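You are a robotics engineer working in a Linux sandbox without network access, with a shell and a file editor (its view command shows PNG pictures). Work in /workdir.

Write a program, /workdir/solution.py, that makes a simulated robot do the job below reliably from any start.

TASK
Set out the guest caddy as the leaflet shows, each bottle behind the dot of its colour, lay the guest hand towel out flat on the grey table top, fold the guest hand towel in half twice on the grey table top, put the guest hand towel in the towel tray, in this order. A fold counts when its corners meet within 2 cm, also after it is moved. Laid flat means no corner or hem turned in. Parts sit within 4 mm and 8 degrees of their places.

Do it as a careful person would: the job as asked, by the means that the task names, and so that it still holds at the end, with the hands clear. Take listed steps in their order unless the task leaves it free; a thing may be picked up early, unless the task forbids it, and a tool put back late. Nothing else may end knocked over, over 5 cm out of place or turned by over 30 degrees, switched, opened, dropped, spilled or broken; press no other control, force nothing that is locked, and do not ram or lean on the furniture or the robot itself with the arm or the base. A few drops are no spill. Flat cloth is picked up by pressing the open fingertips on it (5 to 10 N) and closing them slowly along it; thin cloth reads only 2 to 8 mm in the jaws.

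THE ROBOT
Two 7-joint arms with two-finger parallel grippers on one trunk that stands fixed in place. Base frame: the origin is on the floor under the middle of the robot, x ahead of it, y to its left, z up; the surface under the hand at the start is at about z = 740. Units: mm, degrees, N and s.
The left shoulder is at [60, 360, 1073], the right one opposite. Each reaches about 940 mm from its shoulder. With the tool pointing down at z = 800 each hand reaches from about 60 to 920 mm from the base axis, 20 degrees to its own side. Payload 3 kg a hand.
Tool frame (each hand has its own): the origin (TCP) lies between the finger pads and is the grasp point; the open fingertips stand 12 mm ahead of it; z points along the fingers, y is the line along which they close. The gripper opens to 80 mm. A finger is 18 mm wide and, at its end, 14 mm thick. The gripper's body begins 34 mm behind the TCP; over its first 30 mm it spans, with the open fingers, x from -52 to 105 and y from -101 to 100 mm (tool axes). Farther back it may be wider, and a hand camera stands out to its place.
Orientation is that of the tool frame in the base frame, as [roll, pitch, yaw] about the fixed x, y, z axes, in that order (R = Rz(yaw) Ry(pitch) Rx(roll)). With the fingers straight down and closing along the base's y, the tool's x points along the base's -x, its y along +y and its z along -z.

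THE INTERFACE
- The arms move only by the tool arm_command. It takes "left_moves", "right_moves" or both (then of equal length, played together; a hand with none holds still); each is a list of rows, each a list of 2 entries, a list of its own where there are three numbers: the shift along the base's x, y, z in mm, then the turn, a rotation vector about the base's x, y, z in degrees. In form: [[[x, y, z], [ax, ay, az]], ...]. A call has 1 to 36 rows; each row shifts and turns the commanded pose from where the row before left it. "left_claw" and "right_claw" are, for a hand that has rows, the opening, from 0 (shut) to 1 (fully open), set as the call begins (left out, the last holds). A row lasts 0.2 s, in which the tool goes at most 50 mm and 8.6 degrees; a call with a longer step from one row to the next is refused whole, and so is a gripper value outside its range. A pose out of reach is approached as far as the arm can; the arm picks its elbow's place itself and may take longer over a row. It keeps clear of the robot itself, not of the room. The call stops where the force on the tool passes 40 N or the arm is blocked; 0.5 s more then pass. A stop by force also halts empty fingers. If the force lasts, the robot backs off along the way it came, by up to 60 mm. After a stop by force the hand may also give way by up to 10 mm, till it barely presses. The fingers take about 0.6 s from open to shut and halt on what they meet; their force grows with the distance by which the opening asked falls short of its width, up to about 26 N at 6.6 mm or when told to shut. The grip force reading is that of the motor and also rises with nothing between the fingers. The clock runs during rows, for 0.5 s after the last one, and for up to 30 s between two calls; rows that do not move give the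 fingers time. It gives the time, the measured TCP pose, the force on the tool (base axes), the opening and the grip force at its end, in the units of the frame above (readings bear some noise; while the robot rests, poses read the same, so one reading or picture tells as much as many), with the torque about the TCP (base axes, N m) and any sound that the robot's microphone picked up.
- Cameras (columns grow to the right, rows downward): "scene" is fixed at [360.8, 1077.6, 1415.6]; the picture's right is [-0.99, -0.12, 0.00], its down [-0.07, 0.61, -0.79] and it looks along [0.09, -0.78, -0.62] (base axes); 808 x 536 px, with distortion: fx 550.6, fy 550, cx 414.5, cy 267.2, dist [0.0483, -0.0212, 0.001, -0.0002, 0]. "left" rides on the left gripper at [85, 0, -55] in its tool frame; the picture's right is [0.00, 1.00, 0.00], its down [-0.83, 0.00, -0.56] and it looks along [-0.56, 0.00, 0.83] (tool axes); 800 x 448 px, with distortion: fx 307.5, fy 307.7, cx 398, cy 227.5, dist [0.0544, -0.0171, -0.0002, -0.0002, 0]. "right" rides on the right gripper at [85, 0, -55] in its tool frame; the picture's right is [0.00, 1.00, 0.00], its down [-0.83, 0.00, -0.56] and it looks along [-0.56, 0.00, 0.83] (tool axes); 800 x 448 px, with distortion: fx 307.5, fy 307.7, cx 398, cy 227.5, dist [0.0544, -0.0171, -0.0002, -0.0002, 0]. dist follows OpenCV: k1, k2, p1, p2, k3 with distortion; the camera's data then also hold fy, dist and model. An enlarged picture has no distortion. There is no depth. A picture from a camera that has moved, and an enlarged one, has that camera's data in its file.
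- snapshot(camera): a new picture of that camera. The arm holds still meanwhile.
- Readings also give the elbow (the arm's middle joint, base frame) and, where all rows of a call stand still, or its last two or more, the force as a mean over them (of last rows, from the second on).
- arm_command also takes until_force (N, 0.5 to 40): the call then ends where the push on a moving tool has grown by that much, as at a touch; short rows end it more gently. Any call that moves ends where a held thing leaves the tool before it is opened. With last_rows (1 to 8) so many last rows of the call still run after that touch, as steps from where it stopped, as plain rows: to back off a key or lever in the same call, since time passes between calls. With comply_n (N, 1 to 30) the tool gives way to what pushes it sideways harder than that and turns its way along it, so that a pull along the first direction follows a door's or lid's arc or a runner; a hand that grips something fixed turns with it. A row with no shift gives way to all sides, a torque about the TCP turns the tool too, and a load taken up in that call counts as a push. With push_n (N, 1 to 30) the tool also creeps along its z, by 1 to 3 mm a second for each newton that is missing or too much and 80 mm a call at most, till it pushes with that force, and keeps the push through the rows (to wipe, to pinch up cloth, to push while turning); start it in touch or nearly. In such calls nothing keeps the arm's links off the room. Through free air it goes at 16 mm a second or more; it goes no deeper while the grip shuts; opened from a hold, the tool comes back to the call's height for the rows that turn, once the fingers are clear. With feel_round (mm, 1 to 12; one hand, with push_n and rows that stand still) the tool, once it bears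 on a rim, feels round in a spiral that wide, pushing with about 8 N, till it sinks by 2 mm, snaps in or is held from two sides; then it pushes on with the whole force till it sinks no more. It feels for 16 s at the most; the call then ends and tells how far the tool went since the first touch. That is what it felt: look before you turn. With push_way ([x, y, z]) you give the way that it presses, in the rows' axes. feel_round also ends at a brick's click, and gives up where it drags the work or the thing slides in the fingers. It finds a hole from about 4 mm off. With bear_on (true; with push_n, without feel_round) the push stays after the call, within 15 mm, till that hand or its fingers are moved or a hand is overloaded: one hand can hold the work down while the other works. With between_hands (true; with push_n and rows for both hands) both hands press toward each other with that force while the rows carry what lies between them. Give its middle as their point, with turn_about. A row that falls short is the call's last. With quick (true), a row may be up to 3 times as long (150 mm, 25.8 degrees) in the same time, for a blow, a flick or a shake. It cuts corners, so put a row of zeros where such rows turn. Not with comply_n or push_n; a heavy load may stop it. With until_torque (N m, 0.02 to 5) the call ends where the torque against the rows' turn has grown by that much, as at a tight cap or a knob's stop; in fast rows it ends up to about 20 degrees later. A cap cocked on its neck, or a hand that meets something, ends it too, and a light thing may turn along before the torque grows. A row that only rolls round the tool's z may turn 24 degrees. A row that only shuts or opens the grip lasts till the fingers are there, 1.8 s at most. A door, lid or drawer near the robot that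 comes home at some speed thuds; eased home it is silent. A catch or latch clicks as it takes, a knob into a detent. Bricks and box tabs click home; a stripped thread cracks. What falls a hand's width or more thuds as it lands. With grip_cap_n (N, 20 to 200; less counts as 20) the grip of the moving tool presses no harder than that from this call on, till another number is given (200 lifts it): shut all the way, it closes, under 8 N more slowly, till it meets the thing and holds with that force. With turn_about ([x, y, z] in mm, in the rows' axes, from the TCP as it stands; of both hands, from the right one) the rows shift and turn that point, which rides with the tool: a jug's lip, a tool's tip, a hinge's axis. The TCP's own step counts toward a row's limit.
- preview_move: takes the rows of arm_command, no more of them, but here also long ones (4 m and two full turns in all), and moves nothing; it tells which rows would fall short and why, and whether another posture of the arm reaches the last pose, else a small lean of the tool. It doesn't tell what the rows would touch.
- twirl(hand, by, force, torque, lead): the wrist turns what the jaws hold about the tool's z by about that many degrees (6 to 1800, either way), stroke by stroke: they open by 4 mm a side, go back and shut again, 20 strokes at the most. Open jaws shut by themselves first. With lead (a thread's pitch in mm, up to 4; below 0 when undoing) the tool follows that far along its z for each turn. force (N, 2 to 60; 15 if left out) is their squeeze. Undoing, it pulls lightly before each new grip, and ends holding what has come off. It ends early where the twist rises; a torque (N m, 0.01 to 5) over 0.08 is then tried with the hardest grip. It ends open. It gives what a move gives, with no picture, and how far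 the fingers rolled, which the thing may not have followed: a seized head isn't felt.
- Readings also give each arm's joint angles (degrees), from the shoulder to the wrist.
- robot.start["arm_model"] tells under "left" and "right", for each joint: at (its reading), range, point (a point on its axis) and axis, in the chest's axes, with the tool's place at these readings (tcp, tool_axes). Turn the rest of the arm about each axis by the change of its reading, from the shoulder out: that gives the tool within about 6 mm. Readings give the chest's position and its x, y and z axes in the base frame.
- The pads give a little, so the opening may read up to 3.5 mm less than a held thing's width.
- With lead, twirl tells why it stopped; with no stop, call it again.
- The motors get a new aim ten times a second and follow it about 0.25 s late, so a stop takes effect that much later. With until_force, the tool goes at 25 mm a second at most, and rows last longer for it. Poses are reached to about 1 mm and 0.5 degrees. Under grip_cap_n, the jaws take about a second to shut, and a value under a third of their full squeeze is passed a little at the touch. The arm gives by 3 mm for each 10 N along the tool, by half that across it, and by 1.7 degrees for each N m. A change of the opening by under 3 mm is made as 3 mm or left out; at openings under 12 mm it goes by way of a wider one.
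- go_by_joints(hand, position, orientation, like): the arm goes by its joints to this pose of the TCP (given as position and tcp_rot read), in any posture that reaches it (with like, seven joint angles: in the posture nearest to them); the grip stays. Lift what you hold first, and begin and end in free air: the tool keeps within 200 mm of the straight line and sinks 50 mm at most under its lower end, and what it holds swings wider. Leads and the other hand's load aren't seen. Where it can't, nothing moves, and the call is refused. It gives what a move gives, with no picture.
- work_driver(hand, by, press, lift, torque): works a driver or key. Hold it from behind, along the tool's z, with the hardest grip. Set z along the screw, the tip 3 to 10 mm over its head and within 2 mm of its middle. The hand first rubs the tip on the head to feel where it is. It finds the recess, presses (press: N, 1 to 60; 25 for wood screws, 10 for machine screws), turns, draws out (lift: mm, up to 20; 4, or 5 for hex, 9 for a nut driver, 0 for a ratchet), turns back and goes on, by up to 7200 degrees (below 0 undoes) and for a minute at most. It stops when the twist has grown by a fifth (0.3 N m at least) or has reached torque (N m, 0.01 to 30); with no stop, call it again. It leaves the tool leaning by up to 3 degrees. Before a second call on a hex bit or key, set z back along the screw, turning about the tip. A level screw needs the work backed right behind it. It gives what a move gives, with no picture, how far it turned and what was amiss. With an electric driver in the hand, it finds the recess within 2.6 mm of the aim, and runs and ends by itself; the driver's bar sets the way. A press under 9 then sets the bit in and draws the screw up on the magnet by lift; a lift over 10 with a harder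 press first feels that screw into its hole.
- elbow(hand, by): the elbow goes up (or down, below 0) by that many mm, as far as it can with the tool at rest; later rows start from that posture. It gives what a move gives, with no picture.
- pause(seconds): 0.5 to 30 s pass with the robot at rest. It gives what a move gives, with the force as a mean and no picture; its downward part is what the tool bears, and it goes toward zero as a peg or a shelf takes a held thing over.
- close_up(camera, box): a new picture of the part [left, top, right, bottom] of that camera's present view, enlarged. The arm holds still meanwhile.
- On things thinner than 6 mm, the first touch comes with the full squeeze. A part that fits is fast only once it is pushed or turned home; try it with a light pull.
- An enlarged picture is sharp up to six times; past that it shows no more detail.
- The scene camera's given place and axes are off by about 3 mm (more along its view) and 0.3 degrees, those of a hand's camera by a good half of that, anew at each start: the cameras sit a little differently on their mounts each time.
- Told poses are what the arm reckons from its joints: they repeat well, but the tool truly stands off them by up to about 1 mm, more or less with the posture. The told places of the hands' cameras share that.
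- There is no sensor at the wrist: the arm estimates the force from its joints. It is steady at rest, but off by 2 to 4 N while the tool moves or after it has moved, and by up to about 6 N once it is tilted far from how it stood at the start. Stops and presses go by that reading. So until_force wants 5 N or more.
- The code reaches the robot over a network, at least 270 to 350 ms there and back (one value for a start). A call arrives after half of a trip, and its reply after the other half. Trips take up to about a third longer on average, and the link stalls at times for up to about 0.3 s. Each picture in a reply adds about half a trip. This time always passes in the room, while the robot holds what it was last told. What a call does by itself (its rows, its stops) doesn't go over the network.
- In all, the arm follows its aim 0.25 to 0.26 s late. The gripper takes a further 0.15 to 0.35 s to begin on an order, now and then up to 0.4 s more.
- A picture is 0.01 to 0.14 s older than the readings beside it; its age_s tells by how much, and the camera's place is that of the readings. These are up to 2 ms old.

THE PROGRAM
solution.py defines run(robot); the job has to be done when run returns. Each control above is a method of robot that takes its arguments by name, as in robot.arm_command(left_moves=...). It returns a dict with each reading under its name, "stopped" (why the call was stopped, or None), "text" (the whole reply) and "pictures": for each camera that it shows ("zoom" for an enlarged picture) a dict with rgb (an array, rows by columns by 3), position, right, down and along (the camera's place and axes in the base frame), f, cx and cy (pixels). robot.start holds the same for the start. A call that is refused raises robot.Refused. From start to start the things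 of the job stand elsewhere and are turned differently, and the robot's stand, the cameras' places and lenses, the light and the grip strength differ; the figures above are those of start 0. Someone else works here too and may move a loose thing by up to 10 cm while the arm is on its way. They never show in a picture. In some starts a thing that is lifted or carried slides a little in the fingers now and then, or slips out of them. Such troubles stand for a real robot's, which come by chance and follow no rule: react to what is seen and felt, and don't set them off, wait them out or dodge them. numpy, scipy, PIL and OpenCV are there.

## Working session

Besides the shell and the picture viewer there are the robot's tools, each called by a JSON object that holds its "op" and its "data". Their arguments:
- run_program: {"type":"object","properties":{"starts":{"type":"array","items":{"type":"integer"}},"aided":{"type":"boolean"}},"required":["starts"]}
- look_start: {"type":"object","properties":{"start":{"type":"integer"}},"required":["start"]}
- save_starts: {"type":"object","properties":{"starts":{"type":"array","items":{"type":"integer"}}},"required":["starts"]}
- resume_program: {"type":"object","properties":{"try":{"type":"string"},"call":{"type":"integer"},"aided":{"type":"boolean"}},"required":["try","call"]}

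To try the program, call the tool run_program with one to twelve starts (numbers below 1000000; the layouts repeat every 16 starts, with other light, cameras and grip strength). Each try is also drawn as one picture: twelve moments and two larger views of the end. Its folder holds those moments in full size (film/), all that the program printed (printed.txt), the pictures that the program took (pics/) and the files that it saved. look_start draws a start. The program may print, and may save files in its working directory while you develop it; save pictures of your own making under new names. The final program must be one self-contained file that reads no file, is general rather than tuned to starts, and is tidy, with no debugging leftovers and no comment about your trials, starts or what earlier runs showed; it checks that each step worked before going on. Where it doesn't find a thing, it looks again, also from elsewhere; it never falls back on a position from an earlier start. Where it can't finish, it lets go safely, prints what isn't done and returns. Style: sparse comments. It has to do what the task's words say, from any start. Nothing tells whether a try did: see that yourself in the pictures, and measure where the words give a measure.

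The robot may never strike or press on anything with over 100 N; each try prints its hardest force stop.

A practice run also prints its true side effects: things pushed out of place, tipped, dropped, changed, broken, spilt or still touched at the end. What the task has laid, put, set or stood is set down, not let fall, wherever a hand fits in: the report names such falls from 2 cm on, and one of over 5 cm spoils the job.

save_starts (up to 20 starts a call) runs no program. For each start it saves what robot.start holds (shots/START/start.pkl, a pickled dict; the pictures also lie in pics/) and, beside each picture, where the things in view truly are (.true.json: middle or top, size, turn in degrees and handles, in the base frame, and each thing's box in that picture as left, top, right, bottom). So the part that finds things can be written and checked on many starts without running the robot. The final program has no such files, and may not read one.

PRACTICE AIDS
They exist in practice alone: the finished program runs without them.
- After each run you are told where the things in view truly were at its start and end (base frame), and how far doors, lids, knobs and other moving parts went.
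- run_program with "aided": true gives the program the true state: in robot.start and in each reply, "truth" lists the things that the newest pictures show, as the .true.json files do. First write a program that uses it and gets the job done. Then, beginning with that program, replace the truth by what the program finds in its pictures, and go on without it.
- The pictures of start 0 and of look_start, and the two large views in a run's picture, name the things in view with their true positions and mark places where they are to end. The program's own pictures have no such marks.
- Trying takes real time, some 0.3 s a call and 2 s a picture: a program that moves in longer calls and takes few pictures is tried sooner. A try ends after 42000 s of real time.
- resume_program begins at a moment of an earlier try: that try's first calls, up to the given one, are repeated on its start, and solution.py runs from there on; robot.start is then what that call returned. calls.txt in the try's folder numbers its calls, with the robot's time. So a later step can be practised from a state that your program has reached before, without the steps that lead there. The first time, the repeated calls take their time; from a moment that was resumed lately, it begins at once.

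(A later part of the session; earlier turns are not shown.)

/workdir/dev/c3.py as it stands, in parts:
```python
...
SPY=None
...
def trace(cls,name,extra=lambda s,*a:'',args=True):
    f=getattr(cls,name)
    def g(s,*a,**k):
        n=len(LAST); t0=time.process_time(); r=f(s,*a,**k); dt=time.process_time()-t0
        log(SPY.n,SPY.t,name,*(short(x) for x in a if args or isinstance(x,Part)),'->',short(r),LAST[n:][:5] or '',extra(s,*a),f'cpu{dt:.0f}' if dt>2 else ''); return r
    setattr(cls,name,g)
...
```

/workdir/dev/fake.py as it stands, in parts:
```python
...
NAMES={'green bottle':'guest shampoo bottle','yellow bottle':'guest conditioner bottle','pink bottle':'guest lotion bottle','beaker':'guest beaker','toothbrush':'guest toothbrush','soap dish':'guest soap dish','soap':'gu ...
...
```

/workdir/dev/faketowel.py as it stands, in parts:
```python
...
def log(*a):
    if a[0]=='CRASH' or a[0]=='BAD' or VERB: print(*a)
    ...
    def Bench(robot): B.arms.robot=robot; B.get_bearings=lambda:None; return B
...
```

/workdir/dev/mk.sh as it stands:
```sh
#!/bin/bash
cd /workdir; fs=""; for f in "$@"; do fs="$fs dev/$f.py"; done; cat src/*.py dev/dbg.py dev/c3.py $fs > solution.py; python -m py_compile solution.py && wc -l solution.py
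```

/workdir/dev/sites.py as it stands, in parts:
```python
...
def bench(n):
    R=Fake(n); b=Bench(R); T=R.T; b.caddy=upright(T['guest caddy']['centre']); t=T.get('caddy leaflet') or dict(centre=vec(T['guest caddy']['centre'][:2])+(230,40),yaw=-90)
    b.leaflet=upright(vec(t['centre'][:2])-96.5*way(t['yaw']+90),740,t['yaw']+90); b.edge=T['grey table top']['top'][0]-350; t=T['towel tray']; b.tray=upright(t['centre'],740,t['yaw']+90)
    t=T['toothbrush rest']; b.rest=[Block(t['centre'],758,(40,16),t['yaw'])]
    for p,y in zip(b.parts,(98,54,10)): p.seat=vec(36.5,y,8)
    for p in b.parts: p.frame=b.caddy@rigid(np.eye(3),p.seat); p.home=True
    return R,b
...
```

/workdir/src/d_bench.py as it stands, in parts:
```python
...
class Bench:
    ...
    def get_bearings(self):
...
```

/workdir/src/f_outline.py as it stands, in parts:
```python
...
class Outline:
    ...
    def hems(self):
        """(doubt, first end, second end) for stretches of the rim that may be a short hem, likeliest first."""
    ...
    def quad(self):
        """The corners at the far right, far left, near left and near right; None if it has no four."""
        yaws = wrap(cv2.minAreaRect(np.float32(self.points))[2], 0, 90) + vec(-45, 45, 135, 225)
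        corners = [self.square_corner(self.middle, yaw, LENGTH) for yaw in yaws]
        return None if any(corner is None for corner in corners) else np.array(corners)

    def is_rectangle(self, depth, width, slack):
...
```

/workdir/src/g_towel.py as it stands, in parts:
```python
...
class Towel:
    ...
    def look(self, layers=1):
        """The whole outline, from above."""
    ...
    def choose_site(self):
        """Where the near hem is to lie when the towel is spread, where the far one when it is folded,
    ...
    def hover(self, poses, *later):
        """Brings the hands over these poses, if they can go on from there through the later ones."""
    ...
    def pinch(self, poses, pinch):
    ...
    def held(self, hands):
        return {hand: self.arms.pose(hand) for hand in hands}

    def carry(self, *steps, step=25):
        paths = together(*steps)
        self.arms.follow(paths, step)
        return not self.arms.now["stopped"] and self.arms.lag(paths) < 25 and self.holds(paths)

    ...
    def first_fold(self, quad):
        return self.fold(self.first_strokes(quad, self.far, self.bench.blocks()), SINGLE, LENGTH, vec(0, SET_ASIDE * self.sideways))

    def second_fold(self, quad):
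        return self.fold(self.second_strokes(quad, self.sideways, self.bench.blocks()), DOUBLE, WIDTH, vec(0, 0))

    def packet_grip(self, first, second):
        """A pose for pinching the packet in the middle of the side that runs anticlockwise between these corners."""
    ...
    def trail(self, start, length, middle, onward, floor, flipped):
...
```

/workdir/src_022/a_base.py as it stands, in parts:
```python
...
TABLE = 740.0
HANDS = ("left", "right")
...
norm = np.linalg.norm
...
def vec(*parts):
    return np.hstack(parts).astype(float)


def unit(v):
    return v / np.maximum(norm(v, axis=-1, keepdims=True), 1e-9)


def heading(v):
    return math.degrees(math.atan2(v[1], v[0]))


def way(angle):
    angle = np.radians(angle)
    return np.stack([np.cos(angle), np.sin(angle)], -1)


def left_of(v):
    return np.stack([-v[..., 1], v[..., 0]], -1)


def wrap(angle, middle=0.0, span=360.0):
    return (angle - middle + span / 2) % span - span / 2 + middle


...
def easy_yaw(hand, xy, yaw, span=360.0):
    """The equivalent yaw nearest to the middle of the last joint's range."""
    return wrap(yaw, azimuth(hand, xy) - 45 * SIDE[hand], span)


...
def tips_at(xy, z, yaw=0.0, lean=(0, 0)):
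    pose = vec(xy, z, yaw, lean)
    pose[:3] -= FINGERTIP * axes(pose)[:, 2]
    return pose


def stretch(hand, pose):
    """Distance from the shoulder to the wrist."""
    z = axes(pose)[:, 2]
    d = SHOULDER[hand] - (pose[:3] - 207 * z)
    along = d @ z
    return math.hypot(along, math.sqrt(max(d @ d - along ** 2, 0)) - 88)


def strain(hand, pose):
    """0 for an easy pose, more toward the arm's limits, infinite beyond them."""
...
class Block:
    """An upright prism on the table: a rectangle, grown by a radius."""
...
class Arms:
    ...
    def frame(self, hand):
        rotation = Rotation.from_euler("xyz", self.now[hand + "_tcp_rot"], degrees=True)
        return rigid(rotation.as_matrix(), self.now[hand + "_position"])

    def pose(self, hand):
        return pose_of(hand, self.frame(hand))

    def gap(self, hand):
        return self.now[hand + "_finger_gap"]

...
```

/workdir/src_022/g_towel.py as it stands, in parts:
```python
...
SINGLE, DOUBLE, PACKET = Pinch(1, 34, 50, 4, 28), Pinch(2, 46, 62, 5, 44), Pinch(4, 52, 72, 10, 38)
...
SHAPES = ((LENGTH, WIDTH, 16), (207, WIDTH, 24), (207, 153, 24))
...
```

```bash
cd /workdir; cat > dev/w0.py <<'EOF'
import random
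rnd=random.SystemRandom()
def tw():
    t=SPY.truth.get('guest hand towel'); return np.array(t['own_corners'],float) if t else np.zeros((4,3))
def twlog(tag):
    t=SPY.truth.get('guest hand towel')
    log(SPY.n,SPY.t,tag,*((np.int32(t['own_corners']).tolist(),t['lies_open'],t['top_z']) if t else ()))
def jaw(A,h): return [np.int32(carry(np.linalg.inv(A.frame(h)),x).round()).tolist() for x in tw() if norm(x-A.frame(h)[:3,3])<55 and x[2]>765]
def who(c,C):
    d=norm(C[:,:2]-c.at,axis=1); return int(d.argmin()) if d.min()<14 else '-'
def heights(A,h,inw):
    F=A.frame(h); g=A.gap(h); t=carry(F,[(0,g/2+3,12),(0,-g/2-3,12)]); t=t[np.argsort(-t[:,:2]@inw)]; return (t[:,2]-740).round(1).tolist()
def I(x): return np.int32(np.round(x)).tolist()
NOTE={}
def trace_towel():
    trace(Towel,'choose_site',lambda s:f'{s.near} {s.far} {s.sideways} edge {s.bench.edge:.0f}')
    trace(Towel,'pinch',lambda s,p,g:f'L{g.layers} d{g.depth} r{g.rise} p{g.press} gap{[NOTE.pop("gap"+h,None) for h in p]} {[NOTE.pop(h,None) for h in p]} pitch{[I(p[h][4:]@way(p[h][3])) for h in p]} at{[I(p[h][:2]) for h in p]}',False)
    trace(Towel,'pleat',lambda s,p:f'{[s.arms.gap(h) for h in p]} {[I(s.arms.pose(h)) for h in p]}',False)
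    for n in ('put_down','drag','shake_out','fold'): trace(Towel,n,args=False)
    trace(Towel,'draw_taut')
    fq=Towel.squeeze
    def squeeze(s,inward,pinch):
        for h in inward: NOTE[h]=heights(s.arms,h,inward[h]),I(s.arms.now[h+'_contact_force'][2])
        fq(s,inward,pinch)
        for h in inward: NOTE['gap'+h]=s.arms.gap(h)
    Towel.squeeze=squeeze
    f=Towel.sight
    def sight(s,c,o,l,w):
        r=f(s,c,o,l,w); C=tw()
        if w==25 or not r: log(SPY.n,' sight',w,r and [I(r[h]-c[h]) for h in r],'jaw',[jaw(s.arms,h) for h in HANDS],[s.arms.gap(h) for h in HANDS])
        return r
    Towel.sight=sight
    g=Towel.spread
    def spread(s,o):
        log('   hems',' '.join(f'{who(a,tw())}{who(b,tw())}:{d:.1f}' for d,a,b in o.hems()[:4])); return g(s,o)
    Towel.spread=spread
    fg=Towel.gauge
    def gauge(s,hand,target,normals,layers):
        r=fg(s,hand,target,normals,layers); C=tw(); C=C[norm(C[:,:2]-target,axis=1)<70]; C=C[np.argsort(C[:,2])]
        log(SPY.n,' gauge',hand[0],layers,r and (I(r[0]),I(r[1]),'top@',I(normals@(r[2]-target))),'truth low..top',[I(normals@(c[:2]-target))+[int(c[2]-740)] for c in C]); return r
    Towel.gauge=gauge
    trace(Towel,'smooth',lambda s,a,b,l:f'{ {h[0]:I(b[h]) for h in b} }',False)
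def sides(o):
    q=o.quad(); return q is not None and I(norm(q-np.roll(q,1,0),axis=1))
def loose(b):
    b.rest=[Block(t['centre'],t['foot_top_z'][1],vec(t['size'][:2])/2,t['yaw']) for n,t in SPY.truth.items() if n in NAMES.values() and 'brush' not in n or n=='toothbrush rest']
def flat(T,rounds=6):
    for k in range(rounds+1):
        o=T.look(); twlog(f'look a{o.area:.2f} {sides(o)}')
        if o.is_rectangle(*SHAPES[0]): return o
        if k<rounds: T.spread(o)
def spreadof(C): return I(max(norm(a-b) for a in C for b in C))
def trayerr(b):
    t=SPY.truth.get('towel tray')
    return t and b.tray is not None and (I(b.tray[:2,3]-t['centre'][:2]),I(wrap(heading(b.tray[:,0])-t['yaw']-90,0,180)))
EOF
cat > dev/w3.py <<'EOF'
def rel(C,o):
    # corners along the packet's long and short axes, outward positive, low to top
    q=o.quad(); C=C[np.argsort(C[:,2])]
    if q is None: return None
    i=norm(q-C[:,:2].mean(0),axis=1).argmin(); a,b=sorted((q[i]-q[i-1],q[i]-q[(i+1)%4]),key=norm)[::-1]
    return [I([(c-C[0])[:2]@unit(a),(c-C[0])[:2]@unit(b)]) for c in C]
def trial(T,o,kind,flipped,tray):
    q=o.quad(); C=tw(); A=T.arms; i=norm(q-C[:,:2].mean(0),axis=1).argmin(); names={}
    for k in range(4):
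        a,b=q[k],q[(k+1)%4]; names[('long' if norm(a-b)>norm(q[k-1]-a) else 'short')+('hem' if i in(k,(k+1)%4) else 'fold')]=a,b,norm(q[k-1]-a)
    if kind not in names: return o
    a,b,length=names[kind]; before=rel(C,o)
    P=PACKET._replace(rise=rnd.choice([14,17]),press=rnd.choice([4,7]))
    poses=T.packet_grip(a,b); (h,p),=poses.items(); inw=left_of(unit(b-a))
    if not T.hover(poses) or not T.pinch(poses,P): log('TRIAL',kind,'miss'); return T.look(4)
    if tray:
        F=T.bench.tray; axis=F[:2,0] if 'short' in kind else F[:2,1]; middle=F[:2,3]
        def cost(onward):
            yaw=easy_yaw(h,middle,p[3]+heading(onward)-heading(inw if flipped else -inw)); e=tips_at(middle+onward*(length/2-28),774,yaw)
            return min(strain(h,e),stretch(h,e))+.1*abs(yaw-p[3])
        onward=min((axis,-axis),key=cost); floor=TABLE+6
    else: middle,onward,floor=T.far+(-100,60*T.sideways),inw if flipped else -inw,TABLE
    ok=T.trail(T.held([h]),length,middle,onward,floor,flipped); o=T.look(4); C=tw()
    log(SPY.n,SPY.t,'TRIAL',kind,'flip'*flipped,'tray'*tray,ok,'before',before,'after',rel(C,o),'spread',spreadof(C),'mid',I([(o.middle-middle)@onward,(o.middle-middle)@left_of(onward)]),sides(o),SPY.truth['guest hand towel']['top_z'],trayerr(T.bench))
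    return o
@guarded
def run(robot):
    global SINGLE,DOUBLE,PACKET
    trace_towel()
    b=Bench(robot); b.get_bearings(); loose(b); T=Towel(b); T.choose_site(); A=b.arms
    SINGLE=SINGLE._replace(rise=rnd.choice([3.3,4.3]),press=rnd.choice([2.5,3.5]))
    o=flat(T,4)
    if not o: return
    SINGLE=SINGLE._replace(in_jaws=35+rnd.choice([-12,0,12])); log('in_jaws',SINGLE.in_jaws,trayerr(b))
    for k in range(3):
        ok=T.first_fold(o.quad()); o=T.look(2)
        if o.is_rectangle(*SHAPES[1]): break
        o=T.look(1)
        if not o.is_rectangle(*SHAPES[0]): return twlog('lost')
    C=tw()[:,:2]; log(SPY.t,'ERR1',ok,I(C[2]-C[1]),I(C[3]-C[0]),sides(o),T.sideways)
    for k in range(4):
        r,p=rnd.choice([(6.3,4),(6.3,6),(8.5,3),(8.5,5)]); DOUBLE=DOUBLE._replace(rise=r,press=p); T.misses=0
        ok=T.second_fold(o.quad()); o=T.look(4)
        if o.is_rectangle(207,153,35): break
        o=T.look(2)
        if not o.is_rectangle(207,297,35): return twlog('lost')
    log(SPY.t,'ERR2',ok,rel(tw(),o),spreadof(tw()),sides(o),trayerr(b))
    kinds=[(k,f) for k in('shorthem','shortfold','longhem','longfold') for f in(0,1) if not f or 'hem' in k]
    for n,(k,f) in enumerate(rnd.sample(kinds,3)+[rnd.choice(kinds)]):
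        if o.quad() is None or not (o.is_rectangle(207,153,45) or o.is_rectangle(153,207,45)): return twlog('lost')
        o=trial(T,o,k,f,n==3)
EOF
cat dev/sites.py | head -30; dev/mk.sh w0 w3; python dev/faketowel.py w0.py,w3.py 0 -v 2>&1 | cut -c1-220 | tail -50
```

```text
__name__='x'; exec(open('/workdir/dev/fake.py').read())
import time
def bench(n):
    R=Fake(n); b=Bench(R); T=R.T; b.caddy=upright(T['guest caddy']['centre']); t=T.get('caddy leaflet') or dict(centre=vec(T['guest caddy']['centre'][:2])+(230,40),yaw=-90)
    b.leaflet=upright(vec(t['centre'][:2])-96.5*way(t['yaw']+90),740,t['yaw']+90); b.edge=T['grey table top']['top'][0]-350; t=T['towel tray']; b.tray=upright(t['centre'],740,t['yaw']+90)
    t=T['toothbrush rest']; b.rest=[Block(t['centre'],758,(40,16),t['yaw'])]
    for p,y in zip(b.parts,(98,54,10)): p.seat=vec(36.5,y,8)
    for p in b.parts: p.frame=b.caddy@rigid(np.eye(3),p.seat); p.home=True
    return R,b
if sys.argv[0].endswith('sites.py'):
  for n in range(16):
    R,b=bench(n); T=Towel(b); t0=time.time(); T.choose_site(); bl=b.blocks()
    rim=lattice((0,LENGTH),(-WIDTH/2,WIDTH/2),step=8); clear=min(x.beside(rim+T.near).min() for x in bl)
    s1=T.first_strokes(level_quad(T.near,411),T.far,bl)[0]; s2=T.second_strokes(level_quad(T.far-(207,0),207),T.sideways,bl)[0]
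    print(n,'edge',b.edge,T.near,T.far,'clear',round(clear),'| f1',round(s1.cost,0),s1.pitches and list(s1.pitches.values()),'| f2',round(s2.cost,0),s2.pitches and list(s2.pitches.values()),'far',max(HANDS,key=lambda h:s2.starts[h][0]),'dir',np.sign(s2.targets['left']-s2.starts['left'])[1],round(time.time()-t0,1))
2138 solution.py
layout 0
0 0 choose_site -> None  [364. 286.] [564. 246.] 1 edge 288 cpu3
3 0.0 look a0.34 [192, 203, 212, 224] [[307, 329, 743], [396, 124, 743], [558, 193, 743], [565, 245, 743]] 1 750
   hems -0:5.2 01:5.6 -0:6.5 -1:6.6
BAD ['spread', 'spread', 'pinch'] left [328.6 315.4 805.  -66.6  -5.7  10.6] 220 -12
BAD ['spread', 'spread', 'pinch'] left [327.5 314.9 793.1 -66.6  -0.2  13. ] 208 -12
BAD ['spread', 'spread', 'pinch'] left [327.5 314.9 769.  -66.6  -0.2  13. ] 217 -12
12 0.0 pinch -> True  L1 d34 r4.3 p3.5 gap[4, 4] [([3.3, -1.0], 0), ([5.1, 1.0], 0)] pitch[-12, 24] at[[328, 315], [404, 139]] 
15 0.0 draw_taut 110.00 -> 188.00   
BAD ['spread', 'lay', 'release'] right [382.5 392.4 777.9   0.   15.8  36.8] 648 -112
23 0.0 look a0.99 [410, 298, 411, 297] [[775, 137, 743], [775, 434, 743], [364, 434, 743], [364, 137, 743]] 1 750
in_jaws 23 None
34 0.0 pinch -> True  L1 d34 r4.3 p3.5 gap[4, 4] [([1.4, -2.9], 0), ([1.4, -2.9], 0)] pitch[0, 0] at[[376, 417], [376, 153]] 
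37  sight 70 None jaw [[], []] [4, 4]
40  sight 25 [[2, -2], [1, 1]] jaw [[], []] [4, 4]
45  gauge l 2 None truth low..top [[-2, 2, 3]]
45 0.0 fold -> False   
0.0 ERR1 False [-207, 0] [-207, 0] [204, 294, 204, 293] 1
60 0.0 pinch -> True  L2 d46 r8.5 p3 gap[4, 4] [([8.6, 0.2], 0), ([10.4, 2.2], 0)] pitch[12, 24] at[[545, 113], [371, 113]] 
62 0.0 fold -> False   
0.0 ERR2 False [[0, 0], [0, 148], [-207, 149], [-207, 1]] 255 [196, 141, 195, 141] None
74 0.0 pinch -> True  L4 d52 r17 p7 gap[4] [([10.9, -2.9], 0)] pitch[-12] at[[463, 370]] 
81 0.0 TRIAL longhem flip  True before [[0, 0], [0, 148], [-207, 149], [-207, 1]] after [[0, 0], [0, -148], [-207, -149], [-207, 0]] spread 255 mid [-15, -4] [195, 141, 195, 141] 750 None
BAD ['run', 'trial', 'pinch'] left [380.4 320.7 803.9 -90.   11.5  -0. ] 213 -38
BAD ['run', 'trial', 'pinch'] left [380.4 320.7 801.4 -90.   11.5  -0. ] 214 -38
BAD ['run', 'trial', 'pinch'] left [380.4 320.7 784.6 -90.   11.5  -0. ] 221 -38
90 0.0 pinch -> True  L4 d52 r17 p4 gap[4] [([12.1, -1.9], 0)] pitch[0] at[[380, 321]] 
97 0.0 TRIAL shortfold   True before [[0, 0], [0, -148], [-207, -149], [-207, 0]] after [[0, 0], [0, -148], [-207, -149], [-207, 0]] spread 255 mid [4, -15] [195, 141, 195, 141] 750 None
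106 0.0 pinch -> True  L4 d52 r17 p7 gap[4] [([10.0, -3.9], 0)] pitch[-6] at[[462, 374]] 
113 0.0 TRIAL longfold   True before [[0, 0], [0, -148], [-207, -149], [-207, 0]] after [[0, 0], [0, -148], [-207, -149], [-207, 0]] spread 255 mid [15, 4] [195, 141, 195, 141] 750 None
122 0.0 pinch -> True  L4 d52 r17 p7 gap[4] [([9.1, -4.9], 0)] pitch[0] at[[540, 321]] 
BAD ['trial', 'trail', 'carry'] left [426.5 587.1 786.  -86.    0.    0. ] 352 -73
129 0.0 TRIAL shorthem flip tray True before [[0, 0], [0, -148], [-207, -149], [-207, 0]] after [[0, 0], [0, -148], [207, -159], [207, -10]] spread 255 mid [52, 252] [195, 137, 208, 138] 750 None
  t 384
```

{"op": "run_program", "data": {"starts": [49,51,54,55,57,59,63,50,58,60,62,48], "aided": true}}

```text
start 49: the program ran to its end; ended at 328 s after 158 calls; force stops 4, the hardest at 65 N; side effects: none; picture: runs/023_start49/film.png
truly, at the start (base frame, mm): guest shampoo bottle middle [536.0, -304.0, 786.0], turned -77.0 degrees; guest conditioner bottle middle [527.0, -399.0, 786.0], turned -119.0 degrees; guest lotion bottle middle [709.0, -120.0, 786.0], turned 60.0 degrees; guest beaker middle [669.0, -528.0, 783.0], turned -93.0 degrees; guest soap dish middle [504.0, -160.0, 748.0], turned -106.0 degrees; guest soap middle [586.0, -470.0, 751.0], turned -98.0 degrees; guest toothbrush middle [471.0, -354.0, 761.0], turned 4.0 degrees; guest hand towel middle [665.0, 56.0, 762.0], its own corners [[708.0, -6.0, 743.0], [769.0, 61.0, 743.0], [714.0, 187.0, 743.0], [489.0, 79.0, 751.0]], 32% lying open; grey table top top [738.0, 0.0, 740.0], turned -90.0 degrees; towel tray top [702.0, 367.0, 746.0], turned -100.0 degrees; toothbrush rest middle [470.0, -330.0, 749.0], turned -86.0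 degrees; guest caddy middle [692.0, -360.0, 757.0], turned -90.0 degrees; towel tray middle [702.0, 367.0, 757.0], turned -100.0 degrees
truly, at the end (base frame, mm): guest shampoo bottle middle [536.0, -304.0, 786.0], turned -77.0 degrees; guest conditioner bottle middle [527.0, -399.0, 786.0], turned -119.0 degrees; guest lotion bottle middle [709.0, -120.0, 786.0], turned 60.0 degrees; guest beaker middle [669.0, -528.0, 783.0], turned -93.0 degrees; guest soap dish middle [504.0, -160.0, 748.0], turned -106.0 degrees; guest soap middle [586.0, -470.0, 751.0], turned -98.0 degrees; guest toothbrush middle [471.0, -354.0, 761.0], turned 4.0 degrees; guest hand towel middle [522.0, 115.0, 752.0], its own corners [[638.0, 56.0, 746.0], [606.0, 174.0, 743.0], [628.0, 68.0, 756.0], [640.0, 38.0, 750.0]], 34% lying open; grey table top top [738.0, 0.0, 740.0], turned -90.0 degrees; towel tray top [702.0, 367.0, 746.0], turned -100.0 degrees; towel tray middle [702.0, 367.0, 757.0], turned -100.0 degrees

start 51: the program ran to its end; ended at 357 s after 162 calls; force stops 3, the hardest at 78 N; side effects: none; picture: runs/023_start51/film.png
truly, at the start (base frame, mm): guest shampoo bottle middle [403.0, -168.0, 786.0], turned -92.0 degrees; guest conditioner bottle middle [491.0, -310.0, 786.0], turned -75.0 degrees; guest lotion bottle middle [489.0, -104.0, 786.0], turned 80.0 degrees; guest beaker middle [482.0, -374.0, 783.0], turned 179.0 degrees; guest soap dish middle [374.0, -439.0, 748.0], turned 0.0 degrees; guest soap middle [457.0, -239.0, 751.0], turned -39.0 degrees; guest toothbrush middle [331.0, -274.0, 761.0], turned -35.0 degrees; guest hand towel middle [467.0, 102.0, 761.0], its own corners [[466.0, 32.0, 743.0], [560.0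, 66.0, 743.0], [583.0, 159.0, 743.0], [339.0, 221.0, 748.0]], 30% lying open; grey table top top [638.0, 100.0, 740.0], turned -90.0 degrees; guest caddy middle [592.0, -260.0, 757.0], turned -90.0 degrees; caddy leaflet middle [802.0, -173.0, 873.0], turned -92.0 degrees; toothbrush rest middle [345.0, -255.0, 749.0], turned -125.0 degrees; towel tray middle [488.0, 505.0, 757.0], turned -81.0 degrees
truly, at the end (base frame, mm): guest shampoo bottle middle [403.0, -168.0, 786.0], turned -92.0 degrees; guest conditioner bottle middle [491.0, -310.0, 786.0], turned -75.0 degrees; guest lotion bottle middle [489.0, -104.0, 786.0], turned 80.0 degrees; guest beaker middle [482.0, -374.0, 783.0], turned 179.0 degrees; guest soap dish middle [374.0, -439.0, 748.0], turned 0.0 degrees; guest soap middle [457.0, -239.0, 751.0], turned -39.0 degrees; guest toothbrush middle [331.0, -274.0, 761.0], turned -35.0 degrees; guest hand towel middle [453.0, 269.0, 754.0], its own corners [[402.0, 337.0, 763.0], [364.0, 357.0, 770.0], [397.0, 363.0, 779.0], [429.0, 369.0, 771.0]], 28% lying open; grey table top top [638.0, 100.0, 740.0], turned -90.0 degrees; towel tray top [487.0, 494.0, 746.0], turned -79.0 degrees; towel tray middle [487.0, 494.0, 757.0], turned -79.0 degrees

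start 54: the program ran to its end; ended at 434 s after 199 calls; force stops 2, the hardest at 60 N; side effects: none; picture: runs/023_start54/film.png
truly, at the start (base frame, mm): guest shampoo bottle middle [527.0, -348.0, 786.0], turned -116.0 degrees; guest conditioner bottle middle [572.0, -422.0, 786.0], turned -62.0 degrees; guest lotion bottle middle [544.0, -259.0, 786.0], turned -116.0 degrees; guest beaker middle [485.0, -512.0, 783.0], turned -132.0 degrees; guest soap dish middle [505.0, -194.0, 748.0], turned -174.0 degrees; guest soap middle [613.0, -581.0, 751.0], turned -149.0 degrees; guest toothbrush middle [459.0, -369.0, 761.0], turned 8.0 degrees; guest hand towel middle [559.0, 25.0, 762.0], its own corners [[569.0, -44.0, 743.0], [658.0, 7.0, 743.0], [660.0, 98.0, 743.0], [413.0, 118.0, 752.0]], 30% lying open; grey table top top [738.0, 0.0, 740.0], turned -90.0 degrees; towel tray top [644.0, 351.0, 746.0], turned -68.0 degrees; guest caddy middle [692.0, -360.0, 757.0], turned -90.0 degrees; towel tray middle [644.0, 351.0, 757.0], turned -68.0 degrees; toothbrush rest middle [457.0, -345.0, 749.0], turned -82.0 degrees; caddy leaflet middle [907.0, -366.0, 873.0], turned -98.0 degrees
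truly, at the end (base frame, mm): guest shampoo bottle middle [527.0, -348.0, 786.0], turned -116.0 degrees; guest conditioner bottle middle [572.0, -422.0, 786.0], turned -62.0 degrees; guest lotion bottle middle [544.0, -259.0, 786.0], turned -116.0 degrees; guest beaker middle [485.0, -512.0, 783.0], turned -132.0 degrees; guest soap dish middle [505.0, -194.0, 748.0], turned -174.0 degrees; guest soap middle [613.0, -581.0, 751.0], turned -149.0 degrees; guest toothbrush middle [459.0, -369.0, 761.0], turned 8.0 degrees; guest hand towel middle [508.0, 91.0, 760.0], its own corners [[619.0, -10.0, 743.0], [497.0, 132.0, 743.0], [459.0, 123.0, 796.0], [640.0, 44.0, 743.0]], 30% lying open; grey table top top [738.0, 0.0, 740.0], turned -90.0 degrees; towel tray top [644.0, 351.0, 746.0], turned -68.0 degrees; towel tray middle [644.0, 351.0, 757.0], turned -68.0 degrees

start 55: the program ran to its end; ended at 200 s after 91 calls; force stops 1, the hardest at 41 N; side effects: none; picture: runs/023_start55/film.png
truly, at the start (base frame, mm): guest shampoo bottle middle [517.0, -238.0, 786.0], turned -74.0 degrees; guest conditioner bottle middle [457.0, -206.0, 786.0], turned -107.0 degrees; guest lotion bottle middle [632.0, -84.0, 786.0], turned -81.0 degrees; guest beaker middle [518.0, -423.0, 783.0], turned -135.0 degrees; guest soap dish middle [443.0, -84.0, 748.0], turned -19.0 degrees; guest soap middle [459.0, -317.0, 751.0], turned -97.0 degrees; guest toothbrush middle [390.0, -254.0, 761.0], turned 3.0 degrees; guest hand towel middle [560.0, 168.0, 761.0], its own corners [[583.0, 101.0, 743.0], [658.0, 165.0, 743.0], [643.0, 267.0, 743.0], [400.0, 240.0, 750.0]], 31% lying open; grey table top top [688.0, 100.0, 740.0], turned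 -90.0 degrees; towel tray top [634.0, 421.0, 746.0], turned -79.0 degrees; toothbrush rest middle [390.0, -230.0, 749.0], turned -87.0 degrees; guest caddy middle [642.0, -260.0, 757.0], turned -90.0 degrees; towel tray middle [634.0, 421.0, 757.0], turned -79.0 degrees; caddy leaflet middle [878.0, -207.0, 873.0], turned -90.0 degrees
truly, at the end (base frame, mm): guest shampoo bottle middle [517.0, -238.0, 786.0], turned -74.0 degrees; guest conditioner bottle middle [457.0, -206.0, 786.0], turned -107.0 degrees; guest lotion bottle middle [632.0, -84.0, 786.0], turned -81.0 degrees; guest beaker middle [518.0, -423.0, 783.0], turned -135.0 degrees; guest soap dish middle [443.0, -84.0, 748.0], turned -19.0 degrees; guest soap middle [459.0, -317.0, 751.0], turned -97.0 degrees; guest toothbrush middle [390.0, -254.0, 761.0], turned 3.0 degrees; guest hand towel middle [468.0, 141.0, 746.0], its own corners [[548.0, -18.0, 743.0], [563.0, 278.0, 743.0], [570.0, 294.0, 765.0], [578.0, 2.0, 753.0]], 52% lying open; grey table top top [688.0, 100.0, 740.0], turned -90.0 degrees; towel tray top [638.0, 424.0, 746.0], turned -79.0 degrees

start 57: the program ran to its end; ended at 421 s after 200 calls; force stops 4, the hardest at 40 N; side effects: none; picture: runs/023_start57/film.png
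truly, at the start (base frame, mm): guest shampoo bottle middle [537.0, -326.0, 786.0], turned -88.0 degrees; guest conditioner bottle middle [518.0, -406.0, 786.0], turned -104.0 degrees; guest lotion bottle middle [649.0, -196.0, 786.0], turned -76.0 degrees; guest beaker middle [404.0, -519.0, 783.0], turned -141.0 degrees; guest soap dish middle [461.0, -320.0, 748.0], turned -79.0 degrees; guest soap middle [451.0, -432.0, 751.0], turned -84.0 degrees; guest toothbrush middle [380.0, -381.0, 761.0], turned -10.0 degrees; guest hand towel middle [541.0, -5.0, 762.0], its own corners [[577.0, -67.0, 743.0], [646.0, 13.0, 743.0], [619.0, 90.0, 743.0], [368.0, 38.0, 750.0]], 31% lying open; grey table top top [688.0, 0.0, 740.0], turned -90.0 degrees; towel tray top [629.0, 373.0, 746.0], turned -69.0 degrees; guest caddy middle [642.0, -360.0, 757.0], turned -90.0 degrees; toothbrush rest middle [385.0, -357.0, 749.0], turned -100.0 degrees; towel tray middle [629.0, 373.0, 757.0], turned -69.0 degrees; caddy leaflet middle [885.0, -298.0, 873.0], turned -94.0 degrees
truly, at the end (base frame, mm): guest shampoo bottle middle [537.0, -326.0, 786.0], turned -88.0 degrees; guest conditioner bottle middle [518.0, -406.0, 786.0], turned -104.0 degrees; guest lotion bottle middle [649.0, -196.0, 786.0], turned -76.0 degrees; guest beaker middle [404.0, -519.0, 783.0], turned -141.0 degrees; guest soap dish middle [461.0, -320.0, 748.0], turned -79.0 degrees; guest soap middle [451.0, -432.0, 751.0], turned -84.0 degrees; guest toothbrush middle [380.0, -381.0, 761.0], turned -10.0 degrees; guest hand towel middle [475.0, 102.0, 760.0], its own corners [[569.0, 154.0, 743.0], [582.0, 134.0, 743.0], [588.0, 110.0, 752.0], [510.0, 105.0, 743.0]], 22% lying open; grey table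 top top [688.0, 0.0, 740.0], turned -90.0 degrees; towel tray top [629.0, 373.0, 746.0], turned -69.0 degrees; towel tray middle [629.0, 373.0, 757.0], turned -69.0 degrees

start 59: the program ran to its end; ended at 300 s after 126 calls; force stops 2, the hardest at 40 N; side effects: none; picture: runs/023_start59/film.png
truly, at the start (base frame, mm): guest shampoo bottle middle [463.0, -386.0, 786.0], turned -68.0 degrees; guest conditioner bottle middle [537.0, -498.0, 786.0], turned 90.0 degrees; guest lotion bottle middle [633.0, -244.0, 786.0], turned -102.0 degrees; guest beaker middle [435.0, -598.0, 783.0], turned -54.0 degrees; guest soap dish middle [478.0, -240.0, 748.0], turned -113.0 degrees; guest soap middle [613.0, -631.0, 751.0], turned 162.0 degrees; guest toothbrush middle [398.0, -417.0, 761.0], turned -5.0 degrees; guest hand towel middle [600.0, -21.0, 762.0], its own corners [[631.0, -81.0, 743.0], [697.0, -11.0, 743.0], [682.0, 72.0, 743.0], [441.0, 40.0, 752.0]], 29% lying open; grey table top top [688.0, -50.0, 740.0], turned -90.0 degrees; towel tray top [575.0, 300.0, 746.0], turned -113.0 degrees; toothbrush rest middle [401.0, -393.0, 749.0], turned -95.0 degrees; guest caddy middle [642.0, -410.0, 757.0], turned -90.0 degrees
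truly, at the end (base frame, mm): guest shampoo bottle middle [463.0, -386.0, 786.0], turned -68.0 degrees; guest conditioner bottle middle [537.0, -498.0, 786.0], turned 90.0 degrees; guest lotion bottle middle [633.0, -244.0, 786.0], turned -102.0 degrees; guest beaker middle [435.0, -598.0, 783.0], turned -54.0 degrees; guest soap dish middle [478.0, -240.0, 748.0], turned -113.0 degrees; guest soap middle [613.0, -631.0, 751.0], turned 162.0 degrees; guest toothbrush middle [398.0, -417.0, 761.0], turned -5.0 degrees; guest hand towel middle [478.0, 36.0, 757.0], its own corners [[537.0, -45.0, 743.0], [574.0, 19.0, 743.0], [556.0, -23.0, 753.0], [558.0, -51.0, 746.0]], 28% lying open; grey table top top [688.0, -50.0, 740.0], turned -90.0 degrees; towel tray top [575.0, 300.0, 746.0], turned -113.0 degrees; towel tray middle [575.0, 300.0, 757.0], turned -113.0 degrees

start 63: the program ran to its end; ended at 203 s after 106 calls; force stops 0; side effects: none; picture: runs/023_start63/film.png
truly, at the start (base frame, mm): guest shampoo bottle middle [452.0, -221.0, 786.0], turned -100.0 degrees; guest conditioner bottle middle [542.0, -414.0, 786.0], turned 167.0 degrees; guest lotion bottle middle [504.0, -252.0, 786.0], turned -80.0 degrees; guest beaker middle [584.0, -557.0, 783.0], turned -105.0 degrees; guest soap dish middle [418.0, -100.0, 748.0], turned -96.0 degrees; guest soap middle [491.0, -342.0, 751.0], turned 104.0 degrees; guest toothbrush middle [386.0, -341.0, 761.0], turned -22.0 degrees; guest hand towel middle [552.0, 33.0, 762.0], its own corners [[577.0, -32.0, 743.0], [651.0, 31.0, 743.0], [640.0, 127.0, 743.0], [397.0, 107.0, 745.0]], 28% lying open; grey table top top [688.0, 50.0, 740.0], turned -90.0 degrees; towel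 tray top [603.0, 386.0, 746.0], turned -61.0 degrees; guest caddy middle [642.0, -310.0, 757.0], turned -90.0 degrees; caddy leaflet middle [860.0, -284.0, 873.0], turned -100.0 degrees; towel tray middle [603.0, 386.0, 757.0], turned -61.0 degrees; toothbrush rest middle [396.0, -319.0, 749.0], turned -112.0 degrees
truly, at the end (base frame, mm): guest shampoo bottle middle [452.0, -221.0, 786.0], turned -100.0 degrees; guest conditioner bottle middle [542.0, -414.0, 786.0], turned 167.0 degrees; guest lotion bottle middle [504.0, -252.0, 786.0], turned -80.0 degrees; guest beaker middle [584.0, -557.0, 783.0], turned -105.0 degrees; guest soap middle [491.0, -342.0, 751.0], turned 104.0 degrees; guest toothbrush middle [386.0, -341.0, 761.0], turned -22.0 degrees; guest hand towel middle [564.0, -15.0, 745.0], its own corners [[774.0, -153.0, 743.0], [763.0, 136.0, 743.0], [352.0, 119.0, 743.0], [370.0, -158.0, 759.0]], 97% lying open; grey table top top [688.0, 50.0, 740.0], turned -90.0 degrees; towel tray top [603.0, 386.0, 746.0], turned -61.0 degrees

start 50: the program ran to its end; ended at 445 s after 210 calls; force stops 4, the hardest at 48 N; side effects: none; picture: runs/023_start50/film.png
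truly, at the start (base frame, mm): guest shampoo bottle middle [456.0, -272.0, 786.0], turned -75.0 degrees; guest conditioner bottle middle [504.0, -356.0, 786.0], turned -73.0 degrees; guest lotion bottle middle [627.0, -190.0, 786.0], turned 150.0 degrees; guest beaker middle [405.0, -535.0, 783.0], turned -145.0 degrees; guest soap dish middle [499.0, -126.0, 748.0], turned 168.0 degrees; guest soap middle [523.0, -475.0, 751.0], turned 98.0 degrees; guest toothbrush middle [399.0, -397.0, 761.0], turned 2.0 degrees; guest hand towel middle [534.0, -11.0, 763.0], its own corners [[572.0, -74.0, 743.0], [634.0, 3.0, 743.0], [595.0, 107.0, 743.0], [361.0, 25.0, 748.0]], 31% lying open; grey table top top [688.0, 0.0, 740.0], turned -90.0 degrees; towel tray top [577.0, 376.0, 746.0], turned -85.0 degrees; guest caddy middle [642.0, -360.0, 757.0], turned -90.0 degrees; caddy leaflet middle [857.0, -412.0, 873.0], turned -87.0 degrees; toothbrush rest middle [400.0, -373.0, 749.0], turned -88.0 degrees; towel tray middle [577.0, 376.0, 757.0], turned -85.0 degrees
truly, at the end (base frame, mm): guest shampoo bottle middle [456.0, -272.0, 786.0], turned -75.0 degrees; guest conditioner bottle middle [504.0, -356.0, 786.0], turned -73.0 degrees; guest lotion bottle middle [627.0, -190.0, 786.0], turned 150.0 degrees; guest beaker middle [405.0, -535.0, 783.0], turned -145.0 degrees; guest soap dish middle [499.0, -126.0, 748.0], turned 168.0 degrees; guest soap middle [523.0, -475.0, 751.0], turned 98.0 degrees; guest toothbrush middle [399.0, -397.0, 761.0], turned 2.0 degrees; guest hand towel middle [522.0, 241.0, 766.0], its own corners [[404.0, 183.0, 786.0], [522.0, 442.0, 749.0], [442.0, 224.0, 781.0], [437.0, 165.0, 743.0]], 33% lying open; grey table top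 top [688.0, 0.0, 740.0], turned -90.0 degrees; towel tray top [568.0, 352.0, 746.0], turned -85.0 degrees; towel tray middle [568.0, 352.0, 757.0], turned -85.0 degrees

start 58: the program ran to its end; ended at 299 s after 145 calls; force stops 2, the hardest at 76 N; side effects: none; picture: runs/023_start58/film.png
truly, at the start (base frame, mm): guest shampoo bottle middle [525.0, -312.0, 786.0], turned -56.0 degrees; guest conditioner bottle middle [574.0, -410.0, 786.0], turned -112.0 degrees; guest lotion bottle middle [462.0, -221.0, 786.0], turned 67.0 degrees; guest beaker middle [473.0, -513.0, 783.0], turned -128.0 degrees; guest soap dish middle [558.0, -151.0, 748.0], turned 177.0 degrees; guest soap middle [648.0, -562.0, 751.0], turned -40.0 degrees; guest toothbrush middle [443.0, -365.0, 761.0], turned -14.0 degrees; guest hand towel middle [576.0, -14.0, 762.0], its own corners [[592.0, -81.0, 743.0], [677.0, -26.0, 743.0], [666.0, 76.0, 743.0], [423.0, 66.0, 747.0]], 29% lying open; grey table top top [738.0, 0.0, 740.0], turned -90.0 degrees; towel tray top [710.0, 375.0, 746.0], turned -68.0 degrees; toothbrush rest middle [450.0, -342.0, 749.0], turned -104.0 degrees; guest caddy middle [692.0, -360.0, 757.0], turned -90.0 degrees; towel tray middle [710.0, 375.0, 757.0], turned -68.0 degrees
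truly, at the end (base frame, mm): guest shampoo bottle middle [525.0, -312.0, 786.0], turned -56.0 degrees; guest conditioner bottle middle [574.0, -410.0, 786.0], turned -112.0 degrees; guest lotion bottle middle [462.0, -221.0, 786.0], turned 67.0 degrees; guest beaker middle [473.0, -513.0, 783.0], turned -128.0 degrees; guest soap dish middle [558.0, -151.0, 748.0], turned 177.0 degrees; guest soap middle [648.0, -562.0, 751.0], turned -40.0 degrees; guest toothbrush middle [443.0, -365.0, 761.0], turned -14.0 degrees; guest hand towel middle [548.0, 112.0, 757.0], its own corners [[666.0, 40.0, 744.0], [640.0, 78.0, 743.0], [614.0, 130.0, 770.0], [665.0, 45.0, 756.0]], 30% lying open; grey table top top [738.0, 0.0, 740.0], turned -90.0 degrees; towel tray top [710.0, 375.0, 746.0], turned -68.0 degrees; towel tray middle [710.0, 375.0, 757.0], turned -68.0 degrees

start 60: the program ran to its end; ended at 430 s after 203 calls; force stops 3, the hardest at 43 N; side effects: none; picture: runs/023_start60/film.png
truly, at the start (base frame, mm): guest shampoo bottle middle [420.0, -263.0, 786.0], turned 42.0 degrees; guest conditioner bottle middle [478.0, -254.0, 786.0], turned -104.0 degrees; guest lotion bottle middle [578.0, -95.0, 786.0], turned -59.0 degrees; guest beaker middle [452.0, -367.0, 783.0], turned 167.0 degrees; guest soap dish middle [427.0, -493.0, 748.0], turned 138.0 degrees; guest soap middle [363.0, -28.0, 751.0], turned 154.0 degrees; guest toothbrush middle [329.0, -253.0, 761.0], turned -23.0 degrees; guest hand towel middle [524.0, 149.0, 762.0], its own corners [[556.0, 87.0, 743.0], [619.0, 161.0, 743.0], [591.0, 258.0, 743.0], [350.0, 191.0, 750.0]], 31% lying open; grey table top top [638.0, 100.0, 740.0], turned -90.0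 degrees; towel tray top [583.0, 475.0, 746.0], turned -76.0 degrees; guest caddy middle [592.0, -260.0, 757.0], turned -90.0 degrees; toothbrush rest middle [339.0, -232.0, 749.0], turned -113.0 degrees; caddy leaflet middle [795.0, -218.0, 873.0], turned -83.0 degrees; towel tray middle [583.0, 475.0, 757.0], turned -76.0 degrees
truly, at the end (base frame, mm): guest shampoo bottle middle [420.0, -263.0, 786.0], turned 42.0 degrees; guest conditioner bottle middle [478.0, -254.0, 786.0], turned -104.0 degrees; guest lotion bottle middle [578.0, -95.0, 786.0], turned -59.0 degrees; guest beaker middle [452.0, -367.0, 783.0], turned 167.0 degrees; guest soap dish middle [427.0, -493.0, 748.0], turned 138.0 degrees; guest soap middle [363.0, -28.0, 751.0], turned 154.0 degrees; guest toothbrush middle [329.0, -253.0, 761.0], turned -23.0 degrees; guest hand towel middle [571.0, 474.0, 764.0], its own corners [[468.0, 536.0, 749.0], [503.0, 522.0, 790.0], [507.0, 563.0, 783.0], [498.0, 546.0, 749.0]], 24% lying open; grey table top top [638.0, 100.0, 740.0], turned -90.0 degrees; towel tray top [580.0, 465.0, 746.0], turned -74.0 degrees; towel tray middle [580.0, 465.0, 757.0], turned -74.0 degrees

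start 62: the program ran to its end; ended at 290 s after 136 calls; force stops 3, the hardest at 63 N; side effects: none; picture: runs/023_start62/film.png
truly, at the start (base frame, mm): guest shampoo bottle middle [348.0, -100.0, 786.0], turned -17.0 degrees; guest conditioner bottle middle [383.0, -300.0, 786.0], turned -146.0 degrees; guest lotion bottle middle [438.0, -33.0, 786.0], turned 175.0 degrees; guest beaker middle [305.0, -399.0, 783.0], turned -75.0 degrees; guest soap dish middle [352.0, -14.0, 748.0], turned -147.0 degrees; guest soap middle [342.0, -167.0, 751.0], turned 94.0 degrees; guest toothbrush middle [287.0, -214.0, 761.0], turned 0.0 degrees; guest hand towel middle [445.0, 213.0, 761.0], its own corners [[448.0, 145.0, 743.0], [541.0, 188.0, 743.0], [555.0, 268.0, 743.0], [309.0, 320.0, 748.0]], 30% lying open; grey table top top [588.0, 150.0, 740.0], turned -90.0 degrees; towel tray top [449.0, 557.0, 746.0], turned -61.0 degrees; caddy leaflet middle [765.0, -162.0, 873.0], turned -89.0 degrees; guest caddy middle [542.0, -210.0, 757.0], turned -90.0 degrees; towel tray middle [449.0, 557.0, 757.0], turned -61.0 degrees
truly, at the end (base frame, mm): guest shampoo bottle middle [348.0, -100.0, 786.0], turned -17.0 degrees; guest conditioner bottle middle [383.0, -300.0, 786.0], turned -146.0 degrees; guest lotion bottle middle [438.0, -33.0, 786.0], turned 175.0 degrees; guest beaker middle [305.0, -399.0, 783.0], turned -75.0 degrees; guest soap dish middle [352.0, -14.0, 748.0], turned -147.0 degrees; guest soap middle [342.0, -167.0, 751.0], turned 94.0 degrees; guest toothbrush middle [287.0, -214.0, 761.0], turned 0.0 degrees; guest hand towel middle [565.0, 228.0, 743.0], its own corners [[786.0, 99.0, 743.0], [749.0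, 393.0, 743.0], [346.0, 353.0, 743.0], [375.0, 67.0, 750.0]], 100% lying open; grey table top top [588.0, 150.0, 740.0], turned -90.0 degrees; towel tray top [449.0, 557.0, 746.0], turned -61.0 degrees

start 48: the program ran to its end; ended at 365 s after 166 calls; force stops 2, the hardest at 48 N; side effects: none; picture: runs/023_start48/film.png
truly, at the start (base frame, mm): guest shampoo bottle middle [392.0, -57.0, 786.0], turned -105.0 degrees; guest conditioner bottle middle [401.0, -124.0, 786.0], turned -81.0 degrees; guest lotion bottle middle [530.0, 4.0, 786.0], turned 49.0 degrees; guest beaker middle [419.0, -332.0, 783.0], turned 76.0 degrees; guest soap dish middle [416.0, -207.0, 748.0], turned -90.0 degrees; guest soap middle [389.0, 15.0, 751.0], turned -128.0 degrees; guest toothbrush middle [327.0, -206.0, 761.0], turned -6.0 degrees; guest hand towel middle [465.0, 258.0, 761.0], its own corners [[486.0, 194.0, 743.0], [562.0, 260.0, 743.0], [552.0, 345.0, 743.0], [307.0, 329.0, 744.0]], 29% lying open; grey table top top [638.0, 200.0, 740.0], turned -90.0 degrees; towel tray top [495.0, 592.0, 746.0], turned -86.0 degrees; guest caddy middle [592.0, -160.0, 757.0], turned -90.0 degrees; caddy leaflet middle [829.0, -127.0, 873.0], turned -99.0 degrees; towel tray middle [495.0, 592.0, 757.0], turned -86.0 degrees; toothbrush rest middle [331.0, -182.0, 749.0], turned -96.0 degrees
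truly, at the end (base frame, mm): guest beaker middle [419.0, -332.0, 783.0], turned 76.0 degrees; guest soap dish middle [416.0, -207.0, 748.0], turned -90.0 degrees; guest toothbrush middle [327.0, -206.0, 761.0], turned -6.0 degrees; guest hand towel middle [517.0, 594.0, 758.0], its own corners [[612.0, 668.0, 757.0], [617.0, 652.0, 749.0], [579.0, 688.0, 749.0], [609.0, 679.0, 751.0]], 28% lying open; grey table top top [638.0, 200.0, 740.0], turned -90.0 degrees; towel tray top [495.0, 592.0, 746.0], turned -86.0 degrees; towel tray middle [495.0, 592.0, 757.0], turned -86.0 degrees
```

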